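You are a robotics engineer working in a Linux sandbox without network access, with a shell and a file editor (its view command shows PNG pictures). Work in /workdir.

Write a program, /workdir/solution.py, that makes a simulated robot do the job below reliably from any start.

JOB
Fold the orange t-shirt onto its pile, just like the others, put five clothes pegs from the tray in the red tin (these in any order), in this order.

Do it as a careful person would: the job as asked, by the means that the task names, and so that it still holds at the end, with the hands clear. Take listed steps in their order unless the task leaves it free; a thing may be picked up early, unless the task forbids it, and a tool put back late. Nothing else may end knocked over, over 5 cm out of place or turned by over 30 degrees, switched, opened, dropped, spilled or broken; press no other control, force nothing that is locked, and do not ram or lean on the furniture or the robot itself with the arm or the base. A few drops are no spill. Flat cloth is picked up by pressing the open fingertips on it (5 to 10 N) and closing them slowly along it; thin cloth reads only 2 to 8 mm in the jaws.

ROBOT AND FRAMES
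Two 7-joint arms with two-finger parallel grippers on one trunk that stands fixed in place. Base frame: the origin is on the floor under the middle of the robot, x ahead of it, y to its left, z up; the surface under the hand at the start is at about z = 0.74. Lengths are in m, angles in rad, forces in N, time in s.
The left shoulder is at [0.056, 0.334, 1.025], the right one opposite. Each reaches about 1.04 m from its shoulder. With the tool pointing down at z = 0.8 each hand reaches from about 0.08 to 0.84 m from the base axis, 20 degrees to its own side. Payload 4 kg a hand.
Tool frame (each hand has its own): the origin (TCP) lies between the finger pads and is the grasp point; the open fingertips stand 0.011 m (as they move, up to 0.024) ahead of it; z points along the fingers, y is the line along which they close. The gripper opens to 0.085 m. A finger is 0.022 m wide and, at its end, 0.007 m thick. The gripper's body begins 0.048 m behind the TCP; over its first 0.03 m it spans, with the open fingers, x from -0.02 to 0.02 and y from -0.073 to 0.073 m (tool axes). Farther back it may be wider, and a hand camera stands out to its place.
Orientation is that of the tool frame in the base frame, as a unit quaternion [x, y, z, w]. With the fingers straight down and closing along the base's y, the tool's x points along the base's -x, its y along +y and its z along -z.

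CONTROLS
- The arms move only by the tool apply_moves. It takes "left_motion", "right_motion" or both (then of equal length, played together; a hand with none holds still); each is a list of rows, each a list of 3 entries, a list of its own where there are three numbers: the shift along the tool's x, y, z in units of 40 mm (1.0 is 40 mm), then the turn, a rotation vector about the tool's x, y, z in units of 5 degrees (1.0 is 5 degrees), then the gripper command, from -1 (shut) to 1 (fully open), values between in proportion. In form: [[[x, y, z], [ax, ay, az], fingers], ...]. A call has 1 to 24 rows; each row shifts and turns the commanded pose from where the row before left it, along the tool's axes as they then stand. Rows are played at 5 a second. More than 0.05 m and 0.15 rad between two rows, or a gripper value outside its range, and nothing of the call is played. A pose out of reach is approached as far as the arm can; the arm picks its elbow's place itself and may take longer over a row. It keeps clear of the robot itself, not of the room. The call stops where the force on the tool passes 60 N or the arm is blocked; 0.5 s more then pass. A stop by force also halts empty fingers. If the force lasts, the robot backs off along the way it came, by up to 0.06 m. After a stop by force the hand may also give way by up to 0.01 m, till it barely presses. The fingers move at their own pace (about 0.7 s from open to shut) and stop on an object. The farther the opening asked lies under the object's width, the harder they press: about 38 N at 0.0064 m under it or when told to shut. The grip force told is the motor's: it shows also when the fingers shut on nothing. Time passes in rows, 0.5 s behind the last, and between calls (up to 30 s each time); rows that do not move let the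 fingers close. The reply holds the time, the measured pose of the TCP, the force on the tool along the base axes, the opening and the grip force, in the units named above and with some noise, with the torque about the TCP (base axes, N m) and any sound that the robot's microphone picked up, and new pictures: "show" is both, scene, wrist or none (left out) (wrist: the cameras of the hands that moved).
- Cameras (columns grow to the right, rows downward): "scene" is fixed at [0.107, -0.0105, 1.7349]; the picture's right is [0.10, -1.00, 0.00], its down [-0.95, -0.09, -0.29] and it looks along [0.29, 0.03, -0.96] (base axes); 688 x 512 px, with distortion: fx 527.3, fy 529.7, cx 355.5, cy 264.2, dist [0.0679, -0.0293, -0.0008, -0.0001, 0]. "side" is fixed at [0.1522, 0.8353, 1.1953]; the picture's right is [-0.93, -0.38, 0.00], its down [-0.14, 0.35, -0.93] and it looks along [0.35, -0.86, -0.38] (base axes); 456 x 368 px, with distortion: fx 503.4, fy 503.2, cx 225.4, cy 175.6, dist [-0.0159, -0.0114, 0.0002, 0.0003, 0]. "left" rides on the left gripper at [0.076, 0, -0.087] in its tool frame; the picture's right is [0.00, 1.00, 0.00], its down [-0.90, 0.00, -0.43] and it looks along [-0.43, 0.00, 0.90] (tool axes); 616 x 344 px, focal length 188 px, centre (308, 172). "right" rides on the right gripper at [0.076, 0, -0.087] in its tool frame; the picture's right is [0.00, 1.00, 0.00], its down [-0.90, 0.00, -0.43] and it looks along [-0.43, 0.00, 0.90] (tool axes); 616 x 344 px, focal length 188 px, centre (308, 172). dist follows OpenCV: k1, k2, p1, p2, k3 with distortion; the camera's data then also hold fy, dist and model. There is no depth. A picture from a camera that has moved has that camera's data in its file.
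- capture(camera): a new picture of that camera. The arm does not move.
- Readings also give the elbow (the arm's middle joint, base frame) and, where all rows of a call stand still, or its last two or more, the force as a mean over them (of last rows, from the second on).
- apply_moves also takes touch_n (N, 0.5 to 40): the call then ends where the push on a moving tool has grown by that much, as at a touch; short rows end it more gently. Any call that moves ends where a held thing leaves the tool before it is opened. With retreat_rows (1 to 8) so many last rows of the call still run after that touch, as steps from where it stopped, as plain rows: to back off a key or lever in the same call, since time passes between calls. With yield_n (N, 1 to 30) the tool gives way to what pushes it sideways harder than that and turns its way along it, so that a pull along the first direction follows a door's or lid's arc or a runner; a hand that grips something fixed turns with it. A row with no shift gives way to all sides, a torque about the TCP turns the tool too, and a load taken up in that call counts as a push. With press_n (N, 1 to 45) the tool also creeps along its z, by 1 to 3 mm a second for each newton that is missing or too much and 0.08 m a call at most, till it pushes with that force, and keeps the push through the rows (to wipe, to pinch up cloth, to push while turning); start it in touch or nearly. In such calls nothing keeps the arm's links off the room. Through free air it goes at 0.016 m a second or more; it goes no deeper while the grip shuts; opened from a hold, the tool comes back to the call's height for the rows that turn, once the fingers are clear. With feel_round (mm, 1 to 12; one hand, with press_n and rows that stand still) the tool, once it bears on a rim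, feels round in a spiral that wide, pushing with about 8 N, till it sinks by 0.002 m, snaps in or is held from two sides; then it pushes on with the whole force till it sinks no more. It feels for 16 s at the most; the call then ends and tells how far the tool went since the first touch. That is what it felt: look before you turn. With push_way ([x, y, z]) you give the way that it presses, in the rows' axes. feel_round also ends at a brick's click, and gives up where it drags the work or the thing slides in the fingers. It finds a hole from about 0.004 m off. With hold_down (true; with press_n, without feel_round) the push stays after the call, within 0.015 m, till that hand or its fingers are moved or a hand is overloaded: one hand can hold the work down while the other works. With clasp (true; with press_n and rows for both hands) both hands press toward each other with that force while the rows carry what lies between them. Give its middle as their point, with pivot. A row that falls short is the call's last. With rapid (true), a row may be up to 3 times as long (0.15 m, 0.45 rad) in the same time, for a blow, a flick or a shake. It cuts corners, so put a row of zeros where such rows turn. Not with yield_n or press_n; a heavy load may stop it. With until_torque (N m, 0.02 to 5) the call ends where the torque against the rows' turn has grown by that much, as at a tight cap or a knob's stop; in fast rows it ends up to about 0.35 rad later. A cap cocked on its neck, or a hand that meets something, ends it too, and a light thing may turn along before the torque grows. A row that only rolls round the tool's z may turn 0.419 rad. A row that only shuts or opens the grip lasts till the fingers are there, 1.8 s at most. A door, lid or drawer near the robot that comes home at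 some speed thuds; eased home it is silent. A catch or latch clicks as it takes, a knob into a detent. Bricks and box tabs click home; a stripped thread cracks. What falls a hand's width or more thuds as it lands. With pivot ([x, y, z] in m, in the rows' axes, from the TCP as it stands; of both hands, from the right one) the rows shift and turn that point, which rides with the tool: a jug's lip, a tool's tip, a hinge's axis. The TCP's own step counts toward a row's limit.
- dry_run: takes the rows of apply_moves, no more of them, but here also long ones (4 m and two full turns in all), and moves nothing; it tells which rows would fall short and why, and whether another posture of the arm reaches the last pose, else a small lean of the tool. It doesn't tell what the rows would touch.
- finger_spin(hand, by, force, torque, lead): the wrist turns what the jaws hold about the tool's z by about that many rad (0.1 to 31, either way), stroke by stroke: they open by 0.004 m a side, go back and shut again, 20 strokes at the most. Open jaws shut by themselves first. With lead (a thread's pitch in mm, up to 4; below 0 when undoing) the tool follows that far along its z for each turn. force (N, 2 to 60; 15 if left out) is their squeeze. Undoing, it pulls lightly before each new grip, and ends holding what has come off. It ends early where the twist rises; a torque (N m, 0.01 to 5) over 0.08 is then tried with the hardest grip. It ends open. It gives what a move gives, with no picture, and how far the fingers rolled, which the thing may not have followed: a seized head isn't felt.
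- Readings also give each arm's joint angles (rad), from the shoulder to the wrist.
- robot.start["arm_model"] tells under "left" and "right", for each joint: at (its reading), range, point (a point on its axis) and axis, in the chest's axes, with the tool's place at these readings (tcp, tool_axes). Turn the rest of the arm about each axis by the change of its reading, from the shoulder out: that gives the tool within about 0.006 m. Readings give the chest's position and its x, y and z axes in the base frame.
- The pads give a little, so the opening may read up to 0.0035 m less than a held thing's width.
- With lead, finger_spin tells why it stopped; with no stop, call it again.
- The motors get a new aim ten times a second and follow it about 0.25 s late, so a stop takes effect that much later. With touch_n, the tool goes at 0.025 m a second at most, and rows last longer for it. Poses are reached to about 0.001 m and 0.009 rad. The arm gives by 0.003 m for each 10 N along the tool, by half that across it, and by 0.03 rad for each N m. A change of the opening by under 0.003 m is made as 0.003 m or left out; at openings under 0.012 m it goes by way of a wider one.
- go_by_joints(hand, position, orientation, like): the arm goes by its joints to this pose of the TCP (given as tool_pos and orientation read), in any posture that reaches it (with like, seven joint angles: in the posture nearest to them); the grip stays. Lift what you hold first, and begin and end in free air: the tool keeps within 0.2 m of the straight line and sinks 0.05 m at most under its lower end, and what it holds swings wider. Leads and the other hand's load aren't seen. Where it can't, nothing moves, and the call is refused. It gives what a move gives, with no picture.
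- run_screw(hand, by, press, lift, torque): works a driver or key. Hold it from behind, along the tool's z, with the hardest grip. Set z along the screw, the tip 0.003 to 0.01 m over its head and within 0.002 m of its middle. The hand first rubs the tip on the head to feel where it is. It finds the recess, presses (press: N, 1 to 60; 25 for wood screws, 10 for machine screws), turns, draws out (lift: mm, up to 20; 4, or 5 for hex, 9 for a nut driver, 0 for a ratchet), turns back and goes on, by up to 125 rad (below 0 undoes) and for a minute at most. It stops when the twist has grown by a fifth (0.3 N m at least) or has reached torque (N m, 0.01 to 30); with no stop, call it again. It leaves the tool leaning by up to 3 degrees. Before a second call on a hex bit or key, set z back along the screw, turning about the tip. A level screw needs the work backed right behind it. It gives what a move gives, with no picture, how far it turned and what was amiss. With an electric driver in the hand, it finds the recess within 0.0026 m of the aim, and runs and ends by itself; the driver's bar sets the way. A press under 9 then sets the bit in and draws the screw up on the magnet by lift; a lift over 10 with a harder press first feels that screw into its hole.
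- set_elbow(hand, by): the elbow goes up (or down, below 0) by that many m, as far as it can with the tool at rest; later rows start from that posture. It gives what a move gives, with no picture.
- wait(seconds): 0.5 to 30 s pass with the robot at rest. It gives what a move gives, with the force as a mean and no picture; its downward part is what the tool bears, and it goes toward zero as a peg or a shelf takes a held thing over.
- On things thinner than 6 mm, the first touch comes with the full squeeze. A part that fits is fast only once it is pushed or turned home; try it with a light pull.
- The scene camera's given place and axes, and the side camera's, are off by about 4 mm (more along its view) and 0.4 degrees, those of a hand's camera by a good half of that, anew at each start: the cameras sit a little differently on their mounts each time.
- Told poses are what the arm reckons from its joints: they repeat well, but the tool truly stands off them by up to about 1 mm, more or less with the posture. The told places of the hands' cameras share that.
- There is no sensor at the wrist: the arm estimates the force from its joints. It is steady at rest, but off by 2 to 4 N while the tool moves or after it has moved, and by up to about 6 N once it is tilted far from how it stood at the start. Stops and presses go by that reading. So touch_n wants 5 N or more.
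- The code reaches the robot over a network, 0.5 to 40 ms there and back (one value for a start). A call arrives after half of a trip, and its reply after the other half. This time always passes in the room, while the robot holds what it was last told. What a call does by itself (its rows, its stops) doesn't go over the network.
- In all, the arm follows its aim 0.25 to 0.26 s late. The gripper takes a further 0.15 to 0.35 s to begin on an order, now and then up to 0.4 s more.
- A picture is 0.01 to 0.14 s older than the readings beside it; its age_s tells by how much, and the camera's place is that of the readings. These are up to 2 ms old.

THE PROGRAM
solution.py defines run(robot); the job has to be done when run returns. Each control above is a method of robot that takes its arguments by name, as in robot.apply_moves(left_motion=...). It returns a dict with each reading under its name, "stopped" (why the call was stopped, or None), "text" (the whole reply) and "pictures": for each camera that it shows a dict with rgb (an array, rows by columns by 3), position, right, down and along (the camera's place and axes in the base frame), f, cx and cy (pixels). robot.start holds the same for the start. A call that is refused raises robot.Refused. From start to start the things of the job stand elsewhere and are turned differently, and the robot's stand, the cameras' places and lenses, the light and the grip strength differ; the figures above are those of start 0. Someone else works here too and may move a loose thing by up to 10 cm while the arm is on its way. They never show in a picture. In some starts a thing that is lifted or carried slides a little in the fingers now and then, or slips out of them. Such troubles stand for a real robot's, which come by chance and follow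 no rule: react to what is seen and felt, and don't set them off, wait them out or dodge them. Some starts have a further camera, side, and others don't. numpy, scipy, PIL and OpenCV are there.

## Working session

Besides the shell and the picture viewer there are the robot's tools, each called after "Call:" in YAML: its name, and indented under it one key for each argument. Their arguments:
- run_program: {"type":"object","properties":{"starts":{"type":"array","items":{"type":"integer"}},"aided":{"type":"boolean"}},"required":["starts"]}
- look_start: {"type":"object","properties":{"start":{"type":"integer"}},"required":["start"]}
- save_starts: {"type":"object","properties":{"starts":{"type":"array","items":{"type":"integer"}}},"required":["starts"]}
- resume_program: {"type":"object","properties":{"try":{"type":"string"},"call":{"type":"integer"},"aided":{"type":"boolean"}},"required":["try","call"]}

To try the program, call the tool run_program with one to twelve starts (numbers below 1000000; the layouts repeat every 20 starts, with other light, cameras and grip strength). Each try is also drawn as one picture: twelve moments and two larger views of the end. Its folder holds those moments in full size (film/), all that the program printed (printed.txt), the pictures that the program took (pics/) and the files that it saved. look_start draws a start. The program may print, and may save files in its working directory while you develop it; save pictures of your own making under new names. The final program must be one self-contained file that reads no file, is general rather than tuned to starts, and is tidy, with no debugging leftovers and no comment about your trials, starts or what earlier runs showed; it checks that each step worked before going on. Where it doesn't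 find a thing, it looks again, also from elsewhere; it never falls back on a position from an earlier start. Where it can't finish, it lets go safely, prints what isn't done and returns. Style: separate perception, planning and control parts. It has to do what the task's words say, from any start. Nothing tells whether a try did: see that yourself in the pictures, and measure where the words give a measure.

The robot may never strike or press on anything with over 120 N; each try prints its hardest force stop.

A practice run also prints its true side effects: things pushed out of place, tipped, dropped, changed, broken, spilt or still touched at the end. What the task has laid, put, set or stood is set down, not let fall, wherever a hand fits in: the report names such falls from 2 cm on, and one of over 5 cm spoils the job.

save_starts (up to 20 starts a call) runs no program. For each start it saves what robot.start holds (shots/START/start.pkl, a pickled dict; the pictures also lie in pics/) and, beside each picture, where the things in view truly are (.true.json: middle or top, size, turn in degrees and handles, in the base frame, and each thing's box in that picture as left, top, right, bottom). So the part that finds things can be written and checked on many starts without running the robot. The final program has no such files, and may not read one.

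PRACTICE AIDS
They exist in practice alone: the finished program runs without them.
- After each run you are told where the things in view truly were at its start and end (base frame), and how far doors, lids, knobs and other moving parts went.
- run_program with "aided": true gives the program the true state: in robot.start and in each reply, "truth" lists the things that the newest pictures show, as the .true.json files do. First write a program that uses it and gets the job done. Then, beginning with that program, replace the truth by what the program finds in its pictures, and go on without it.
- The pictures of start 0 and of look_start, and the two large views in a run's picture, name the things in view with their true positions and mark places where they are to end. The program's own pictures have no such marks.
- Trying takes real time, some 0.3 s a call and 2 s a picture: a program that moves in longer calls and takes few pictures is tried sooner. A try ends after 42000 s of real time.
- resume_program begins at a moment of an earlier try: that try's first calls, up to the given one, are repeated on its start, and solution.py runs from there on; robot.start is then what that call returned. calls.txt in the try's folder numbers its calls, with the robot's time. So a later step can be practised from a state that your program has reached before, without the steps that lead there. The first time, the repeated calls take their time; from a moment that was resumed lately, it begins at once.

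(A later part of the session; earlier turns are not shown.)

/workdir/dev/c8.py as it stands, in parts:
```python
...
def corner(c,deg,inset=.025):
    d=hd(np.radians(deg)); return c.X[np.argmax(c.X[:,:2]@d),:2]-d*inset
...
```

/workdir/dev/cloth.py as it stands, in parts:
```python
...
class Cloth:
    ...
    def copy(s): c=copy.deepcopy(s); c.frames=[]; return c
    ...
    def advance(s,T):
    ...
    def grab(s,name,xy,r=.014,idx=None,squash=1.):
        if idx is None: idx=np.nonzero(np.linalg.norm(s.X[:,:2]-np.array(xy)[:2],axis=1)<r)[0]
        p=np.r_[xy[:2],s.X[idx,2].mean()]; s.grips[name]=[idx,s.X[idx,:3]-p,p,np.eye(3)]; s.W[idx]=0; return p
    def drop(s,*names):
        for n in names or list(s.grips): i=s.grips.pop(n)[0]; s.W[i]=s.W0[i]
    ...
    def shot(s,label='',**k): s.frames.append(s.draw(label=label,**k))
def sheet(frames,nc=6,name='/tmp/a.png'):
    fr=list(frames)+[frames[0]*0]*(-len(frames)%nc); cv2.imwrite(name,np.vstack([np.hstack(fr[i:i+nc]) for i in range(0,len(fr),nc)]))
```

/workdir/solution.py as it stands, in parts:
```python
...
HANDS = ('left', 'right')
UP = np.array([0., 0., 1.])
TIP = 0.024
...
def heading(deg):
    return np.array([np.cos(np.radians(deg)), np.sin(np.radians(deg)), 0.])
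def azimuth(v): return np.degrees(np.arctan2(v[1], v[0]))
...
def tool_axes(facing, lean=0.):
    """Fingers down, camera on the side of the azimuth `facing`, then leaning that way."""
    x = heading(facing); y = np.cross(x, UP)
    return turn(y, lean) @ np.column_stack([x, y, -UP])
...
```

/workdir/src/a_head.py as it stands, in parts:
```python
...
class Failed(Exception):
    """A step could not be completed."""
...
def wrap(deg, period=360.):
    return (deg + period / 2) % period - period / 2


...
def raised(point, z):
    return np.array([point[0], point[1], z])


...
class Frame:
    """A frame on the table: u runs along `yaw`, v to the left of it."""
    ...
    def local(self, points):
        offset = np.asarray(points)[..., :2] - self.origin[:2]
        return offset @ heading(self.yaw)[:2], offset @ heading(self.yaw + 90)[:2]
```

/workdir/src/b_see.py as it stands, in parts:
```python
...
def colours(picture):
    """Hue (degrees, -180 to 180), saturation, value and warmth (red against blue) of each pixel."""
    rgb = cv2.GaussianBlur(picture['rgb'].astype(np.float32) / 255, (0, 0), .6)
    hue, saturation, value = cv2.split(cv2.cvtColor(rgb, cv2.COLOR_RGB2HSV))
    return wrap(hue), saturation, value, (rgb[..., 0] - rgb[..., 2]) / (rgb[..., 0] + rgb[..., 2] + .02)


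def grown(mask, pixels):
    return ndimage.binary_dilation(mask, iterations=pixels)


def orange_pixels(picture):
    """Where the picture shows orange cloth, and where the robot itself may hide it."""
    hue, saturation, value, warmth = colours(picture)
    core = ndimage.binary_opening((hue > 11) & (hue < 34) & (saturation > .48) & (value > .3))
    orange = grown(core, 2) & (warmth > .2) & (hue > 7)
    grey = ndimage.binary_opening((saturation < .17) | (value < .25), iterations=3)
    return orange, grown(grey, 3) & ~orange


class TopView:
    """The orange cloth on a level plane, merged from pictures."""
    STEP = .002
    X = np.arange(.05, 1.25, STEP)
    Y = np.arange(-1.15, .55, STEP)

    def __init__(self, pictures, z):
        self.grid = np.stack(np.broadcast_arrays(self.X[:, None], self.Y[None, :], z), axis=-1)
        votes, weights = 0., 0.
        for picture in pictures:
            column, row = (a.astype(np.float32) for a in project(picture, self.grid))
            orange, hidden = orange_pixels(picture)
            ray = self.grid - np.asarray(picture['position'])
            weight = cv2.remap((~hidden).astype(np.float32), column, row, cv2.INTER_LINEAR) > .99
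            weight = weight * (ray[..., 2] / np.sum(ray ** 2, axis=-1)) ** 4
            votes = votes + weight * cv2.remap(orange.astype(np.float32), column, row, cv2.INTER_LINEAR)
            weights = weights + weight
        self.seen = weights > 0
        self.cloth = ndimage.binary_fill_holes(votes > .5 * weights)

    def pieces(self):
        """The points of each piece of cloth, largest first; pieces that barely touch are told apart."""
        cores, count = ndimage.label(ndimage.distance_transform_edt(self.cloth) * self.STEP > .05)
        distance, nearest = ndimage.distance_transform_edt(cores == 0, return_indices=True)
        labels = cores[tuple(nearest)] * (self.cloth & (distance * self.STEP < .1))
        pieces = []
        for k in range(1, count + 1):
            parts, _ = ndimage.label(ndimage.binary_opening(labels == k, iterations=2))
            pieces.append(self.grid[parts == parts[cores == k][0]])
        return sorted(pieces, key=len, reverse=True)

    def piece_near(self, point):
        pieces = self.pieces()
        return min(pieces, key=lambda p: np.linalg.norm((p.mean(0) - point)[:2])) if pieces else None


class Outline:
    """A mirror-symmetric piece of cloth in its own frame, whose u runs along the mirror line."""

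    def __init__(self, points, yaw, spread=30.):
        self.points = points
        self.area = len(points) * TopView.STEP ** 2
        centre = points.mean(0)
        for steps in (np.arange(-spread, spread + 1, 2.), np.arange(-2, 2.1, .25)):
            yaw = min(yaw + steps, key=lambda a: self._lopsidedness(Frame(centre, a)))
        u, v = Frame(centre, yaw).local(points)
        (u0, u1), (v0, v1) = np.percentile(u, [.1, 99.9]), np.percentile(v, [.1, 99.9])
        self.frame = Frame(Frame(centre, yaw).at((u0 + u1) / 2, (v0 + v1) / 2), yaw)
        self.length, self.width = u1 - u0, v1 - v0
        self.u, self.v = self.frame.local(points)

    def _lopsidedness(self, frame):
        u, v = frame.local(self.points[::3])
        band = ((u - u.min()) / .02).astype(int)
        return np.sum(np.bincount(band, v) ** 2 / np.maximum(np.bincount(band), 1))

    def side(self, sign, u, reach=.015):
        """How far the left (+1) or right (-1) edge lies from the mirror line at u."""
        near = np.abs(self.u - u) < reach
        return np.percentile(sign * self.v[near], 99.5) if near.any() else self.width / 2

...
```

View /tmp/a.png

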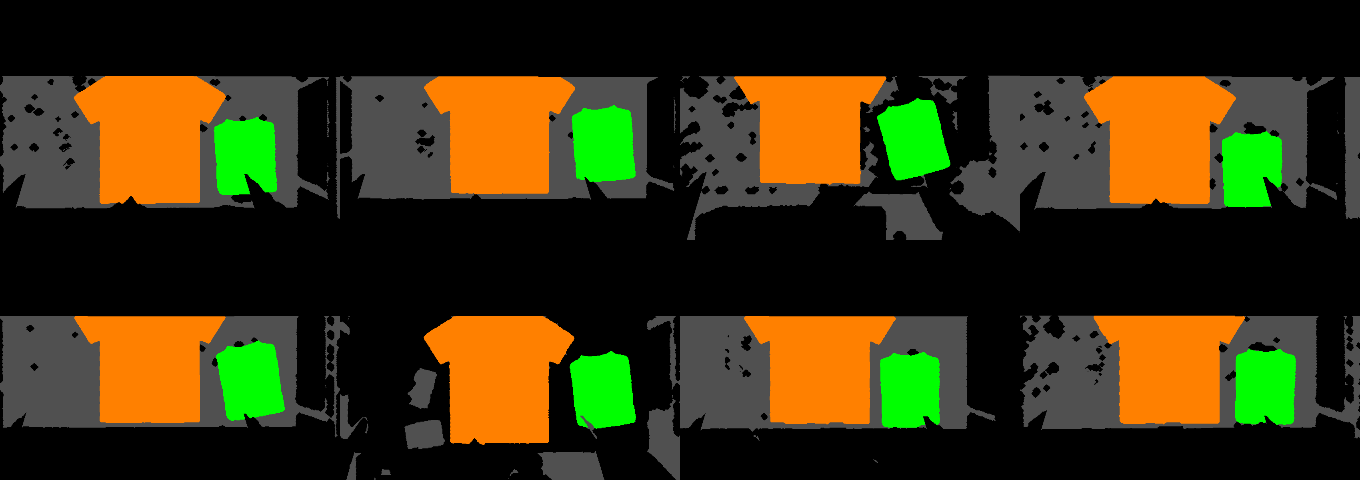

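```bash
cd /workdir && python3 - <<'E'
import pickle,cv2,numpy as np
acc=[]
for s in range(20):
    st=pickle.load(open(f'shots/{s}/start.pkl','rb'))
    for c in ('left','right'):
        im=st['pictures'][c]['rgb'].astype(int); acc.append(((np.ptp(im,axis=2)<22)&(im.max(2)<150)).astype(float))
        if c=='right' and s<4: print({k:v for k,v in st['pictures'][c].items() if k in('f','cx','cy','dist','fy')})
a=(np.mean(acc,0)*255).astype('u1'); a=cv2.cvtColor(a,cv2.COLOR_GRAY2BGR)
half=np.array([(308,290),(222,290),(226,262),(252,232),(252,188),(212,186),(170,236),(130,245),(0,320),(0,344),(308,344)])
for p in (half,half*[-1,1]+[616,0]): cv2.polylines(a,[p.astype('i4')],True,(0,0,255))
cv2.imwrite('/tmp/a.png',cv2.resize(a,None,fx=1.5,fy=1.5))
E
```

```text
{'f': 187.5, 'cx': 308.0, 'cy': 172.0}
{'f': 187.5, 'cx': 308.0, 'cy': 172.0}
{'f': 187.5, 'cx': 308.0, 'cy': 172.0}
{'f': 187.5, 'cx': 308.0, 'cy': 172.0}
```

View /tmp/a.png

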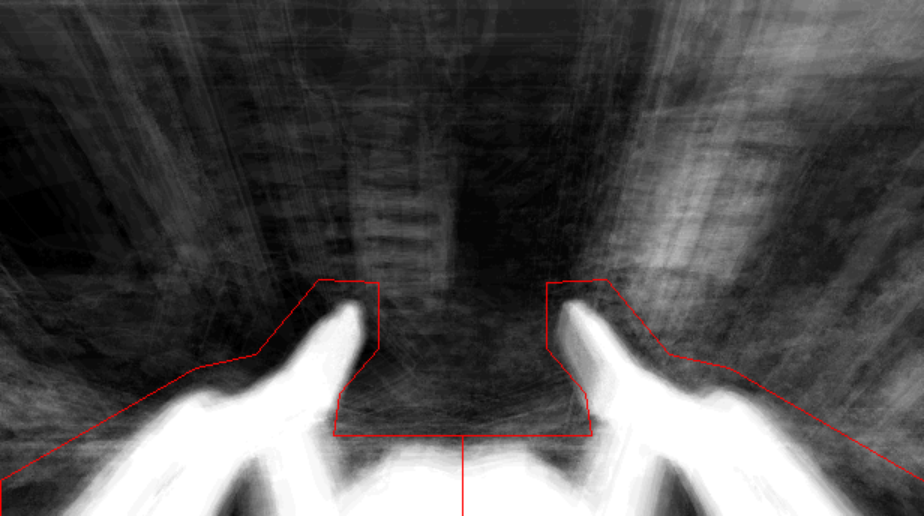

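```bash
cd /workdir/src && python3 - <<'E'
s=open('b_see.py').read()
a=s.index('def orange_pixels'); b=s.index('class TopView')
s=s[:a]+'''def own_gripper(picture):
    """The part of a hand camera's picture that its own open gripper covers."""
    half = np.array([(0, .63), (.46, .63), (.44, .48), (.3, .32), (.3, .09), (.51, .07), (.74, .34),
                     (.95, .39), (1.7, .8), (1.7, 1), (0, 1)])
    mask = np.zeros(picture['rgb'].shape[:2], np.uint8)
    for side in (1, -1):
        corners = half * (side, 1) * picture['f'] + (picture['cx'], picture['cy'])
        cv2.fillPoly(mask, [corners.astype(np.int32)], 1)
    return mask > 0


def orange_pixels(picture):
    hue, saturation, value, warmth = colours(picture)
    core = ndimage.binary_opening((hue > 11) & (hue < 34) & (saturation > .48) & (value > .3))
    return grown(core, 2) & (warmth > .2) & (hue > 7)


'''+s[b:]
s=s.replace("""            orange, hidden = orange_pixels(picture)
""","""            orange = orange_pixels(picture)
            hidden = own_gripper(picture) & ~orange
""")
a=s.index('    def pieces(self)')
s=s[:a]+'''    def pieces(self):
        """The outline of each piece of cloth, largest first; pieces that barely touch are told apart."""
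        cores, count = ndimage.label(ndimage.distance_transform_edt(self.cloth) * self.STEP > .05)
        distance, nearest = ndimage.distance_transform_edt(cores == 0, return_indices=True)
        labels = cores[tuple(nearest)] * (self.cloth & (distance * self.STEP < .1))
        pieces = []
        for k in range(1, count + 1):
            parts, _ = ndimage.label(ndimage.binary_opening(labels == k, iterations=2))
            mask = parts == parts[cores == k][0]
            cells = max(cv2.findContours(mask.astype(np.uint8), cv2.RETR_EXTERNAL, cv2.CHAIN_APPROX_NONE)[0], key=len)
            border = cells[:, 0, 1], cells[:, 0, 0]
            pieces.append(Outline(self.grid[border], mask.sum() * self.STEP ** 2, grown(~self.seen, 3)[border].mean()))
        return sorted(pieces, key=lambda piece: -piece.area)


class Outline:
    """The border of a piece of cloth, in a frame at its middle that is square to its straight edges."""

    def __init__(self, border, area, hidden):
        self.border, self.area, self.hidden = border, area, hidden
        chords = np.roll(border, -20, axis=0) - np.roll(border, 20, axis=0)
        slopes = np.degrees(np.arctan2(chords[:, 1], chords[:, 0]))
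        yaw = max(np.arange(-45., 45.), key=lambda a: np.exp(-(wrap(slopes - a, 90) / 4) ** 2).sum())
        off = wrap(slopes - yaw, 90)
        self.square_to(yaw + off[np.abs(off) < 7].mean())

    def square_to(self, yaw):
        rough = Frame(self.border.mean(0), yaw)
        u, v = rough.local(self.border)
        self.frame = Frame(rough.at((u.min() + u.max()) / 2, (v.min() + v.max()) / 2), yaw)
        self.length, self.width = np.ptp(u), np.ptp(v)
        self.u, self.v = self.frame.local(self.border)

    def side(self, sign, u, reach=.01):
        """The v of the left (+1) or right (-1) edge at u."""
        return sign * np.max(sign * self.v[np.abs(self.u - u) < reach], initial=0.)

    def end(self, sign, v, reach=.01):
        """The u of the far (+1) or near (-1) edge at v."""
        return sign * np.max(sign * self.u[np.abs(self.v - v) < reach], initial=0.)

    def flank(self, sign, first=-.4, last=.4):
        """The typical v of the left (+1) or right (-1) edge, between two fractions of the length."""
        return np.median([self.side(sign, f * self.length) for f in np.linspace(first, last, 15)])

    def extreme(self, deg):
        """The (u, v) of the outermost point in the direction deg of the own frame."""
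        outermost = np.argsort(self.u * heading(deg)[0] + self.v * heading(deg)[1])[-3:]
        return self.u[outermost].mean(), self.v[outermost].mean()

'''
open('b_see.py','w').write(s)
E
cat > c_plan.py <<'E'

# ======================================================================== planning

class Arm:
    """One arm's kinematics: what it reaches, and in which posture."""
    HAND = .3335                # wrist to fingertips
    NEAR, FAR = .29, .715       # comfortable distances from shoulder to wrist

    def __init__(self, start, hand):
        model, chest = start['arm_model'][hand], np.array(start['chest position'])
        self.angles, self.limits = np.array(model['at']), np.array(model['range'])
        self.points, self.tcp = np.array(model['point']) + chest, np.array(model['tcp']) + chest
        self.axes = np.array(model['axis']) / np.linalg.norm(model['axis'], axis=1, keepdims=True)
        self.tool = Rotation.from_matrix(np.array(model['tool_axes']).T).as_matrix()
        self.shoulder = raised(self.points[0], self.points[1, 2])

    def forward(self, angles):
        rotation, shift, points, axes = np.eye(3), np.zeros(3), [], []
        for point, axis, change in zip(self.points, self.axes, angles - self.angles):
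            points.append(rotation @ point + shift)
            axes.append(rotation @ axis)
            step = Rotation.from_rotvec(axis * change).as_matrix()
            rotation, shift = rotation @ step, shift + rotation @ (point - step @ point)
        return rotation @ self.tcp + shift, rotation @ self.tool, np.array(points), np.array(axes)

    def posture(self, position, tool):
        """Joint angles for a pose of the TCP, with the elbow up and the wrist untwisted."""
        angles = np.array([0, .3, 0, 1.5, 0, 1.2, 0])
        for _ in range(60):
            at, now, points, axes = self.forward(angles)
            error = np.r_[position - at, .3 * Rotation.from_matrix(tool @ now.T).as_rotvec()]
            jacobian = np.vstack([np.cross(axes, at - points).T, .3 * axes.T])
            step = jacobian.T @ np.linalg.solve(jacobian @ jacobian.T + 1e-3 * np.eye(6), error)
            angles = np.clip(angles + step * min(1, .3 / (np.abs(step).max() + 1e-9)), *self.limits.T)
        return angles

    def radius(self, point):
        return np.linalg.norm((point - self.shoulder)[:2])

    def bearing(self, point):
        return azimuth(point - self.shoulder)

    def reaches(self, tip, tool):
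        return self.NEAR <= np.linalg.norm(tip - self.HAND * tool[:, 2] - self.shoulder) <= self.FAR

    def leaning(self, tip, facing, wish=0., toward=None):
        """Tool axes that reach the tip, with the lean nearest to the wish."""
        for lean in sorted(np.arange(-30., 56.), key=lambda a: abs(a - wish)):
            if self.reaches(tip, tool_axes(facing, lean, toward)):
                return tool_axes(facing, lean, toward)
        raise Failed('%s is out of reach' % np.round(tip, 2))

    def reaching(self, tip, facing, wish=0.):
        """The same, leaning in the plane of the arm."""
        return self.leaning(tip, facing, wish, self.bearing(tip))


@dataclass
class Way:
    """A waypoint of the fingertips; what is left out stays as it is."""
    tip: np.ndarray = None
    tool: np.ndarray = None
    opening: float = None


@dataclass
class Pinch:
    """One finger pins the cloth at `anchor`; the other starts off its edge and sweeps the edge up to it."""
    anchor: np.ndarray
    outward: float      # azimuth from the pinning finger to the sweeping one
    tool: np.ndarray
    opening: float
    plies: int

    def way(self, opening, height=0.):
        """The hand at this opening, with its fingertips that far over the squeezed cloth."""
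        shortfall = .013 * (opening / WIDE) ** 2.3
        clearance = self.tool[2, 2] * shortfall + .011 * abs(self.tool[2, 0]) + .001 * self.plies
        return Way(self.anchor + heading(self.outward) * opening / 2 + UP * (clearance + height), self.tool, opening)


@dataclass
class Fold:
    """For each hand: where it takes the cloth, its way over, and the stroke that smooths the pinch out."""
    pinches: dict
    ways: dict
    strokes: dict


def arch(start, end, height, steps=8):
    """Points on half an ellipse."""
    return [start + (end - start) * (1 - np.cos(a)) / 2 + UP * height * np.sin(a)
            for a in np.linspace(0, np.pi, steps + 1)[1:]]


BITE = .035     # how far in from its edge flat cloth is pinned


def plan_side_fold(arms, shirt, sign, edge):
    """Fold the left (+1) or right (-1) side in, so that the folded edge comes to lie at v = edge."""
    frame, fold = shirt.frame, Fold({}, {}, {})
    hem_v = shirt.flank(sign, -.42, -.3) - sign * .015
    hem = frame.at(shirt.end(-1, hem_v - sign * .02, .02) + BITE, hem_v)
    cuff = frame.at(*shirt.extreme(sign * 80)) - heading(frame.yaw + sign * 92) * (BITE + .006)
    for hand, anchor, facing, lean, outward, slack in (('left', hem, -90, 20 - sign * 20, 180, .022),
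                                                       ('right', cuff, sign * 20, 0, sign * 110, .01)):
        arm, facing = arms[hand], frame.yaw + facing
        fold.pinches[hand] = Pinch(anchor, frame.yaw + outward, arm.leaning(anchor, facing, lean), .05, 2)
        u, v = frame.local(anchor)
        line = edge + sign * slack
        plies = 8 if (hand, sign) == ('right', -1) else 4
        tips = arch(anchor + UP * .005, frame.at(u, 2 * line - v, TABLE + plies * LAYER + .006), .6 * abs(v - line))
        fold.ways[hand] = [Way(tip, arm.leaning(tip, facing, lean)) for tip in tips]
        stroke = (-.03, -sign * .035) if hand == 'left' else (0, -sign * .05)
        fold.strokes[hand] = frame.at(u + stroke[0], 2 * line - v + stroke[1], TABLE + plies * LAYER)
    return fold


def shoulder_points(strip):
    """Where the strip is pinned for the cross fold: just below its two shoulders."""
    u = strip.length / 2 - .058
    return {hand: strip.frame.at(u, strip.side(sign, u, .015) - sign * BITE) for hand, sign in zip(HANDS, (1, -1))}


def plan_cross_fold(arms, strip, length):
    """Fold the collar end over onto the hem, so that the packet gets this length."""
    frame, fold = strip.frame, Fold({}, {}, {})
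    radius = 4 * LAYER
    line = strip.length / 2 - length - (np.pi - 1) * radius
    for (hand, anchor), sign, skew in zip(shoulder_points(strip).items(), (1, -1), (-15, 0)):
        arm, facing = arms[hand], frame.yaw + skew
        fold.pinches[hand] = Pinch(anchor, facing + sign * 90, arm.leaning(anchor, facing), .05, 4)
        u, v = frame.local(anchor)
        landing = 2 * line - u + np.pi * radius + .015
        tips = arch(anchor + UP * .008, frame.at(landing, v, TABLE + 8 * LAYER + .008), .42 * (u - landing), 12)
        fold.ways[hand] = [Way(tip, arm.leaning(tip, facing)) for tip in tips]
        fold.strokes[hand] = frame.at(landing - .04, v + sign * .03, TABLE + 8 * LAYER)
    return fold


class Transfer:
    """Spin the packet round by two opposite corners, then draw it, corner first, over the pile's corner."""
    BITE, OPENING, INSET = .045, .065, .028
    STRETCH = .94       # how far the left hand follows

    def __init__(self, arms, packet, pile, pile_top):
        self.arms, self.pile, self.height = arms, pile, pile_top + .016
        frame = packet.frame
        left, right = packet.flank(1), packet.flank(-1)
        v = packet.side(1, packet.length / 2 - .05) - self.INSET
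        self.lead = frame.at(packet.end(1, v) - self.BITE, v)
        v = packet.side(-1, .07 - packet.length / 2) + self.INSET
        self.tail = frame.at(packet.end(-1, v) + self.BITE, v)
        self.facing = frame.yaw + 90
        self.pinches = {
            'left': Pinch(self.tail, frame.yaw + 180, arms['left'].reaching(self.tail, self.facing, 20), self.OPENING, 8),
            'right': Pinch(self.lead, frame.yaw, arms['right'].leaning(self.lead, self.facing), self.OPENING, 8)}
        u, v = frame.local(self.lead)
        self.goal = pile.frame.at(-u, (left + right) / 2 - v, self.height)
        self.whole_turn = pile.frame.yaw - frame.yaw - 180
        self.half = np.linalg.norm(self.lead - self.tail) / 2
        self.first = azimuth(self.lead - self.tail)
        self.entry = pile.frame.at(pile.length / 2 + .015, pile.width / 2 - .02, self.height)
        self.spun = self.whole_turn
        while arms['left'].radius(self.entry - 2 * self.half * heading(self.first + self.spun)) > self.STRETCH:
            self.spun += 1
            if self.spun > -90:
                raise Failed('the pile is too far away')

    def spin(self, steps=16):
        start = (self.lead + self.tail) / 2
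        end = self.entry - self.half * heading(self.first + self.spun)
        ways = {hand: [] for hand in HANDS}
        for f in np.linspace(0, 1, steps + 1):
            centre = start + (end - start) * (np.sin(f * np.pi / 2), f * f, 0)
            arm = self.half * heading(self.first + self.spun * f)
            low = TABLE + .02
            tips = {'left': raised(centre - arm, low),
                    'right': raised(centre + arm, np.interp(f, (.6, .85), (low, self.height)))}
            for hand, wish in zip(HANDS, (20, 0)):
                ways[hand].append(Way(tips[hand], self.arms[hand].reaching(tips[hand], self.facing + self.spun * f, wish)))
        return ways

    def slide(self):
        lag = self.spun - self.whole_turn
        middle = (self.entry + self.goal) / 2 + heading(azimuth(self.goal - self.entry) + 90) * .0004 * lag
        return [Way(tip, self.arms['right'].reaching(tip, self.facing + self.whole_turn + lag * rest))
                for tip, rest in ((middle, .35), (self.goal, 0))]


def plan_view(arm, point, height, facing=0., slant=0.):
    """The hand's camera at this height over a point, looking down or slanting toward `facing`."""
    camera = raised(point, height)
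    for lean in sorted(np.arange(-20., 60.), key=lambda a: abs(a - 25 - slant)):
        tool = tool_axes(facing, lean)
        tip = camera - tool @ (.076, 0, -.087 - TIP)
        if arm.reaches(tip, tool):
            return Way(tip, tool, WIDE)
    raise Failed('no view of %s' % np.round(point, 2))

E
cat > d_ctl.py <<'E'

# ======================================================================== control

class Hands:
    """Moves the two hands along waypoints and takes their pictures."""
    ROW = .2    # seconds

    def __init__(self, robot):
        self.robot, self.state = robot, robot.start
        self.arms = {hand: Arm(robot.start, hand) for hand in HANDS}
        self.opening = {hand: WIDE for hand in HANDS}

    def tool(self, hand):
        return Rotation.from_quat(self.state[hand + '_orientation']).as_matrix()

    def tip(self, hand):
        return np.array(self.state[hand + '_tool_pos']) + TIP * self.tool(hand)[:, 2]

    def width(self, hand):
        return self.state[hand + '_width']

    def picture(self, hand):
        return self.robot.capture(camera=hand)['pictures'][hand]

    def _rows(self, hand, path):
        position, tool, rows = np.array(self.state[hand + '_tool_pos']), self.tool(hand), []
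        for way in path:
            target = way.tip - TIP * way.tool[:, 2]
            rows.append([(tool.T @ (target - position) / .04).tolist(),
                         (Rotation.from_matrix(tool.T @ way.tool).as_rotvec(degrees=True) / 5).tolist(),
                         float(np.clip(2 * way.opening / WIDE - 1, -1, 1))])
            position, tool = target, way.tool
        return rows

    def _sample(self, ways, speed, spin=.6):
        """Cut waypoints into rows; the hands pass their waypoints together."""
        now = {hand: Way(self.tip(hand), self.tool(hand), self.opening[hand]) for hand in ways}
        paths = {hand: [] for hand in ways}
        for stage in zip(*ways.values()):
            goals = {hand: replace(now[hand], **{k: v for k, v in vars(way).items() if v is not None})
                     for hand, way in zip(ways, stage)}
            turns = {hand: Rotation.from_matrix(now[hand].tool.T @ goals[hand].tool).as_rotvec() for hand in ways}
            seconds = max(max(np.linalg.norm(goals[hand].tip - now[hand].tip) / speed,
                              np.linalg.norm(turns[hand]) / spin) for hand in ways)
            for f in np.linspace(0, 1, max(1, int(np.ceil(seconds / self.ROW - .1))) + 1)[1:]:
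                for hand in ways:
                    paths[hand].append(Way(now[hand].tip * (1 - f) + goals[hand].tip * f,
                                           now[hand].tool @ Rotation.from_rotvec(turns[hand] * f).as_matrix(),
                                           goals[hand].opening))
            now = goals
        return paths

    def move(self, ways, speed=.2, **options):
        """Play each hand's waypoints; returns why the motion was stopped, or None."""
        paths = self._sample(ways, speed)
        count = len(next(iter(paths.values())))
        for part in np.array_split(np.arange(count), -(-count // 24)):
            rows = {hand + '_motion': self._rows(hand, [path[i] for i in part]) for hand, path in paths.items()}
            self.state = self.robot.apply_moves(**rows, **options)
            self.opening.update({hand: path[part[-1]].opening for hand, path in paths.items()})
            if self.state['stopped']:
                return self.state['stopped']
        return None

    def untwist(self, hand, way):
        """Go to a pose in free air by the joints, into the arm's natural posture."""
        position = way.tip - TIP * way.tool[:, 2]
        self.state = self.robot.go_by_joints(hand=hand, position=position.tolist(),
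                                             orientation=Rotation.from_matrix(way.tool).as_quat().tolist(),
                                             like=self.arms[hand].posture(position, way.tool).tolist())

    def pushing_down(self, hands, force):
        """The options of a move during which these hands press on the table."""
        down = -sum(self.tool(hand)[2] for hand in hands)
        return dict(press_n=force, push_way=(down / np.linalg.norm(down)).tolist())

    def pinch(self, pinches):
        """Press the open fingers on the cloth and close them along it."""
        self.move({hand: [p.way(p.opening, .1), p.way(p.opening, .03), p.way(p.opening, .003)]
                   for hand, p in pinches.items()})
        steps = int(max(p.opening for p in pinches.values()) / .0055)
        shares = [1, 1, 1, *np.linspace(1, 0, steps + 1)[1:], 0]
        self.move({hand: [p.way(p.opening * share, .003) for share in shares] for hand, p in pinches.items()},
                  **self.pushing_down(pinches, 7))

    def let_go(self, strokes, opening=.03):
        """Open the fingers, stroke the pinched cloth flat and lift off."""
        self.move({hand: [Way(opening=opening), Way(), Way(), Way(), Way(end), Way(end + UP * .1)]
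                   for hand, end in strokes.items()}, speed=.15)

E
cat > e_job.py <<'E'

# ======================================================================== the job

class ShirtJob:
    PARK = Way(np.array([.42, .22, 1.05]), tool_axes(-30, 10), WIDE)

    def __init__(self, hands):
        self.hands, self.arms = hands, hands.arms
        self.pile = self.pile_top = None

    def view(self, point, height, slant=0.):
        way = plan_view(self.arms['right'], point, height, slant=slant)
        self.hands.move({'left': [self.PARK], 'right': [way]})
        return self.hands.picture('right')

    def look(self, point, size, z):
        """The outline of the cloth that lies about a point; more views are taken till all of it is seen."""
        pictures, piece = [], None
        for ahead, aside in ((-.12, 0), (.2, 0), (-.3, -.15), (0, .15)):
            pictures.append(self.view(point + np.array([ahead * size, aside * size, 0]), z + .2 + .52 * size))
            piece = min(TopView(pictures, z).pieces(), default=None,
                        key=lambda p: np.linalg.norm((p.frame.origin - point)[:2]))
            if piece and piece.hidden < .02:
                break
        if piece is None:
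            raise Failed('no cloth is to be seen near %s' % np.round(point, 2))
        return piece

    def survey(self):
        hands = self.hands
        hands.untwist('left', self.PARK)
        hands.untwist('right', plan_view(self.arms['right'], (.55, -.42), 1.3, slant=-10))
        pictures = [hands.picture('right'), self.view((.72, -.25), 1.27)]
        shirt, pile = TopView(pictures, TABLE + 2 * LAYER).pieces()[:2]
        middle = pile.frame.origin
        hands.move({'right': [Way(raised(middle, TABLE + .12), tool_axes(-20), .04)]})
        hands.move({'right': [Way(raised(middle, TABLE + .06))]})
        hands.move({'right': [Way(raised(middle, TABLE))]}, speed=.05, touch_n=5)
        self.pile_top = hands.tip('right')[2] + .002
        hands.move({'right': [Way(raised(middle, self.pile_top + .1))]})
        self.pile = self.look(middle, .36, self.pile_top - .008)
        return shirt

    def fold(self, fold):
        self.hands.pinch(fold.pinches)
        self.hands.move(fold.ways, speed=.17)
        self.hands.let_go(fold.strokes)

    def draw_nearer(self, strip, distance):
        start = strip.frame.at(.06 - strip.length / 2, 0)
        press = Pinch(start, 0, self.arms['left'].leaning(start, -90, 15), 0., 2)
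        self.hands.move({'left': [press.way(0, .1), press.way(0, .003)]})
        end = self.hands.tip('left') - heading(strip.frame.yaw) * distance
        self.hands.move({'left': [Way(), Way(), Way(), Way(end)]}, speed=.08, **self.hands.pushing_down(['left'], 6))
        self.hands.move({'left': [Way(self.hands.tip('left') + UP * .1)]})

    def run(self):
        shirt = self.survey()
        width, length = self.pile.flank(1) - self.pile.flank(-1), self.pile.length + .012
        self.fold(plan_side_fold(self.arms, shirt, 1, width / 2))
        span = shirt.width
        shirt = self.look(shirt.frame.origin, .7, TABLE + 2 * LAYER)
        edge = (span / 2 - shirt.width / 2 - width / 2 + shirt.flank(1) - width) / 2
        self.fold(plan_side_fold(self.arms, shirt, -1, edge))
        strip = self.look(shirt.frame.at(0, edge + width / 2), .7, TABLE + 2 * LAYER)
        excess = self.arms['left'].radius(shoulder_points(strip)['left']) - .945
        if excess > 0:
            self.draw_nearer(strip, excess * 1.1 + .005)
            strip = self.look(strip.frame.origin, .7, TABLE + 2 * LAYER)
        self.fold(plan_cross_fold(self.arms, strip, length))
        packet = self.look(strip.frame.at(-strip.length / 4, 0), .36, TABLE + 4 * LAYER)
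        self.transfer(packet)
        self.look(self.pile.frame.origin, .36, self.pile_top + 4 * LAYER)

    def transfer(self, packet):
        hands, plan = self.hands, Transfer(self.arms, packet, self.pile, self.pile_top)
        hands.pinch(plan.pinches)
        hands.move(plan.spin(), speed=.17)
        hands.let_go({'left': hands.tip('left') + heading(plan.facing + plan.spun + 90) * .03 + UP * .01}, .05)
        hands.move({'right': plan.slide()}, speed=.12)
        hands.let_go({'right': plan.goal - heading(self.pile.frame.yaw) * .03 + UP * .012}, .05)


def run(robot):
    ShirtJob(Hands(robot)).run()
E
cat > ../dev/hooks.py <<'E'


# ---- development hooks
import time, pickle
_LOG = open('log.txt', 'w'); _T0 = time.time(); _N = [0]
def log(*a): print(*a, file=_LOG, flush=True)
def _wrap(cls, name, after):
    f = getattr(cls, name)
    def g(s, *a, **k):
        r = f(s, *a, **k); after(s, r, *a, **k); return r
    setattr(cls, name, g)
def _note(s, tag, hands, goal=None):
    r = s.state
    log('%-12s t=%.1f real=%.0f' % (tag, r['t'], time.time() - _T0), *[
        '| %s %s%s F=%s w=%.4f g=%.0f' % (h[0], s.tip(h).round(3).tolist(), goal[h] if goal else '', r[h + '_ft_force'], r[h + '_width'], r[h + '_gripper_force']) for h in hands])
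    for l in r['text'].split('\n'):
        if ':' not in l[:22] and 'joints allow' not in l or 'sound' in l: log('     !', l[:260])
def _moved(s, r, ways, *a, **k):
    import sys; goal = {}
    for h, w in ways.items():
        t = [x.tip for x in w if x.tip is not None]; e = np.linalg.norm(t[-1] - s.tip(h)) if t else 0
        goal[h] = ' MISS %.3f q=%s' % (e, s.state.get(h + '_joint angles')) if e > .012 and not k.get('touch_n') else ''
    _note(s, sys._getframe(2).f_code.co_name, list(ways), goal)
_wrap(Hands, 'move', _moved)
_wrap(Hands, 'untwist', lambda s, r, h, w: _note(s, 'untwist', [h]))
def _save(name, pics):
    pickle.dump(pics, open('snap_%02d_%s.pkl' % (_N[0], name), 'wb')); _N[0] += 1
def _pic(s, hand):
    r = s.robot.capture(camera=hand); _save('look', {hand: r['pictures'][hand]})
    for t in r.get('truth', []):
        if t['name'] == 'orange t-shirt': log('   truth', t['own_corners'], t['neck'], t['top_z'], t['lies_open'])
        if 'folded' in t['name'] and t['centre'][2] > .76: log('   truth pile', t['centre'], t['yaw'])
    return r['pictures'][hand]
Hands.picture = _pic
def snap(s, name, cams=('scene', 'side', 'left', 'right')):
    _save(name, {c: s.robot.capture(camera=c)['pictures'][c] for c in cams if c in s.robot.start['pictures']})
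def _show(o): return 'mid %s yaw %.1f %.3f x %.3f flanks %.3f %.3f area %.4f hidden %.2f' % (o.frame.origin[:2].round(3), o.frame.yaw, o.length, o.width, o.flank(1), o.flank(-1), o.area, o.hidden)
_wrap(ShirtJob, 'look', lambda s, o, *a: log('LOOK', _show(o)))
_wrap(ShirtJob, 'survey', lambda s, o: log('SHIRT', _show(o), 'pile top %.4f' % s.pile_top))
E
cat > ../dev/build.sh <<'E'
#!/bin/bash
# build.sh [extra dev files...]: concatenates the sources (and hooks) into solution.py
cd /workdir; cat src/[a-z]_*.py "$@" > solution.py; python3 -m py_compile solution.py
E
chmod +x ../dev/build.sh
cat > ../dev/fake.py <<'E'
"""Stand-in for the robot with the local cloth model: catches slips in the code."""
import pickle, json, glob, sys, os, numpy as np, cv2
sys.path.insert(0,'/workdir/dev')
from cloth import Cloth, sheet
from scipy.spatial.transform import Rotation as Rot
PILE={0:(.473,-.662,3),3:(.536,-.751,5),6:(.561,-.604,15),8:(.446,-.543,3),10:(.413,-.602,1),14:(.548,-.688,10),17:(.503,-.753,7),18:(.507,-.592,1),19:(.52,-.666,-1)}
SHIRT={0:(.233,-.2),3:(.283,-.25),6:(.333,-.1),8:(.233,-.1),10:(.233,-.15),14:(.333,-.2),17:(.233,-.25),18:(.333,-.15),19:(.333,-.2)}
class Fake:
    class Refused(Exception): pass
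    def __init__(s,n,D=1.2e-5):
        s.start=pickle.load(open(f'/workdir/shots/{n}/start.pkl','rb')); s.st=dict(s.start); s.st['text']=''; s.st['stopped']=None
        s.start['pictures']={c:s.start['pictures'][c] for c in('left','right')}
        s.c=Cloth(D=D,xh=SHIRT[n][0],yc=SHIRT[n][1],pile=PILE[n],th=.004); s.idle=9; s.R0={}; s.off={}; s.slip=None; s.ngrab=0
    def pose(s,h): return np.array(s.st[h+'_tool_pos']),Rot.from_quat(s.st[h+'_orientation']).as_matrix()
    def apply_moves(s,**k):
        hs=[h for h in('left','right') if k.get(h+'_motion')]; n=len(k[hs[0]+'_motion']); assert n<=24; s.st['stopped']=None; c=s.c
        for i in range(n):
            ways={}
            for h in hs:
                assert len(k[h+'_motion'])==n; d,r,g=k[h+'_motion'][i]; p,R=s.pose(h)
                assert np.linalg.norm(d)*.04<=.05 and np.radians(np.linalg.norm(r)*5)<=.15 and abs(g)<=1,(d,r,g)
                p=p+R@d*.04; R=R@Rot.from_rotvec(np.radians(5)*np.array(r)).as_matrix(); tip=p+.024*R[:,2]; w=(g+1)*.0425
                if k.get('touch_n') and tip[2]<.778: p[2]+=.778-tip[2]; s.st['stopped']='touch'
                if h in c.grips and (w>.012 or (not k.get('press_n') and s.st[h+'_width']==0)): c.drop(h); s.idle=0
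                if k.get('press_n') and w<.001 and h not in c.grips:
                    q=tip.copy(); shut=s.st[h+'_width']>0
                    idx=np.nonzero(np.linalg.norm(c.X[:,:2]-q[:2],axis=1)<.019)[0]
                    if len(idx): s.off[h]=c.grab(h,q[:2],idx=idx)-tip; s.R0[h]=R; s.ngrab+=1; s.off[h][2]=min(s.off[h][2],.003); s.wd=getattr(s,'wd',{}); s.wd[h]=min(.012,.0008*len(idx))*shut
                if h in c.grips:
                    ways[h]=[(tip+s.off[h],R@s.R0[h].T)]; w=s.wd[h]
                    if s.slip and s.slip(s,h,tip): c.drop(h); del ways[h]; w=0.; s.st['stopped']='a held thing left the tool'; s.idle=0
                s.st.update({h+'_tool_pos':p.tolist(),h+'_orientation':Rot.from_matrix(R).as_quat().tolist(),h+'_width':w})
            if ways: c.move(ways,T=.2); s.idle=0
            elif s.idle<4: c.advance(.2); s.idle+=1
            s.st['t']+=.2
            if s.st['stopped']: break
        s.st['t']+=.5
        if c.grips: c.shot(span=1.1,ctr=(.6,-.35,.8))
        return dict(s.st)
    def go_by_joints(s,hand,position,orientation,like=None):
        s.st.update({hand+'_tool_pos':position,hand+'_orientation':orientation}); return dict(s.st)
    def capture(s,camera):
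        p,R=s.pose(camera); cam=dict(position=p+R@[.076,0,-.087],right=R@[0,1,0],down=R@[-.903,0,-.43],along=R@[-.43,0,.903],f=187.5,cx=308.,cy=172.)
        im=np.full((344,616,3),(90,115,150),'u1')
        def poly(P,col):
            d=P-cam['position']; z=d@cam['along']
            if z.min()>.01: cv2.fillPoly(im,[np.round((np.c_[d@cam['right'],d@cam['down']]/z[:,None]*187.5+[307.5,171.5])*16).astype('i4')],col,8,4)
        c=s.c; b,ax,ay=c.box[5,:3],c.box[6,:3],c.box[7,:3]
        poly(np.array([b+ax*u+ay*v+[0,0,.072] for u,v in((-.175,.137),(.145,.137),(.175,.075),(.16,0),(.175,-.075),(.145,-.137),(-.175,-.137))]),(205,105,55))
        X=c.X[:,:3]
        for t in c.T[np.argsort(X[c.T][:,:,2].mean(1))]: poly(X[t],(215,110,55))
        half=np.array([(308,300),(218,300),(220,262),(240,230),(238,200),(225,200),(180,252),(130,262),(50,344),(308,344)])
        for q in (half,half*[-1,1]+[616,0]): cv2.fillPoly(im,[q.astype('i4')],(30,30,30))
        cam['rgb']=im; c.shot(span=1.1,ctr=(.6,-.35,.8),label='look')
        return dict(s.st,pictures={camera:cam})
    def wait(s,seconds): return dict(s.st)
def one(n):
    d=f'/tmp/fk/{n}'; os.makedirs(d,exist_ok=True); os.chdir(d); sys.path.insert(0,'/workdir'); import solution
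    r=Fake(int(n))
    if os.environ.get('SLIP'): r.slip=eval(os.environ['SLIP'])
    try: solution.run(r)
    finally: sheet([cv2.resize(f,(200,200),interpolation=cv2.INTER_AREA) for f in r.c.frames],8,f'/tmp/fk/{n}.png')
if __name__=='__main__':
    from multiprocessing import Pool
    with Pool(2,maxtasksperchild=1) as p: p.map(one,sys.argv[1:],1)
E
cd /workdir; dev/build.sh dev/hooks.py && time python3 dev/fake.py 0 3 2>&1 | tail -20; grep -E "LOOK|SHIRT|MISS" /tmp/fk/0/log.txt /tmp/fk/3/log.txt
```

```text
/tmp/fk/0/log.txt:LOOK mid [ 0.472 -0.662] yaw 3.0 0.353 x 0.277 flanks 0.138 -0.138 area 0.0943 hidden 0.00
/tmp/fk/0/log.txt:SHIRT mid [ 0.583 -0.201] yaw -0.1 0.698 x 0.746 flanks 0.247 -0.249 area 0.3517 hidden 0.16 pile top 0.7800
/tmp/fk/0/log.txt:LOOK mid [ 0.578 -0.315] yaw -0.7 0.704 x 0.513 flanks 0.245 -0.137 area 0.2740 hidden 0.00
/tmp/fk/0/log.txt:LOOK mid [ 0.578 -0.203] yaw -0.7 0.702 x 0.290 flanks 0.136 -0.139 area 0.1898 hidden 0.00
/tmp/fk/0/log.txt:LOOK mid [ 0.343 -0.2  ] yaw -0.4 0.349 x 0.294 flanks 0.141 -0.143 area 0.0921 hidden 0.00
/tmp/fk/0/log.txt:LOOK mid [ 0.486 -0.659] yaw 3.3 0.375 x 0.291 flanks 0.141 -0.138 area 0.0995 hidden 0.01
/tmp/fk/3/log.txt:LOOK mid [ 0.536 -0.751] yaw 5.0 0.351 x 0.277 flanks 0.138 -0.137 area 0.0939 hidden 0.00
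/tmp/fk/3/log.txt:SHIRT mid [ 0.634 -0.251] yaw 0.1 0.697 x 0.746 flanks 0.250 -0.249 area 0.3576 hidden 0.13 pile top 0.7800
/tmp/fk/3/log.txt:LOOK mid [ 0.631 -0.366] yaw -0.1 0.702 x 0.516 flanks 0.257 -0.135 area 0.2800 hidden 0.00
/tmp/fk/3/log.txt:LOOK mid [ 0.63  -0.249] yaw 0.5 0.702 x 0.288 flanks 0.141 -0.139 area 0.1924 hidden 0.00
/tmp/fk/3/log.txt:LOOK mid [ 0.591 -0.249] yaw 0.4 0.704 x 0.287 flanks 0.141 -0.142 area 0.1922 hidden 0.00
/tmp/fk/3/log.txt:LOOK mid [ 0.382 -0.251] yaw 0.6 0.314 x 0.289 flanks 0.141 -0.139 area 0.0845 hidden 0.00
/tmp/fk/3/log.txt:LOOK mid [ 0.533 -0.746] yaw 5.1 0.342 x 0.290 flanks 0.141 -0.142 area 0.0924 hidden 0.00
real	0m44.862s
user	1m23.057s
sys	0m0.787s
```

```bash
cd /workdir; python3 -c "
import cv2,numpy as np
a=[cv2.imread(f'/tmp/fk/{n}.png') for n in (0,3)]
cv2.imwrite('/tmp/a.jpg',np.vstack(a))"
```

```text
(no output)
```

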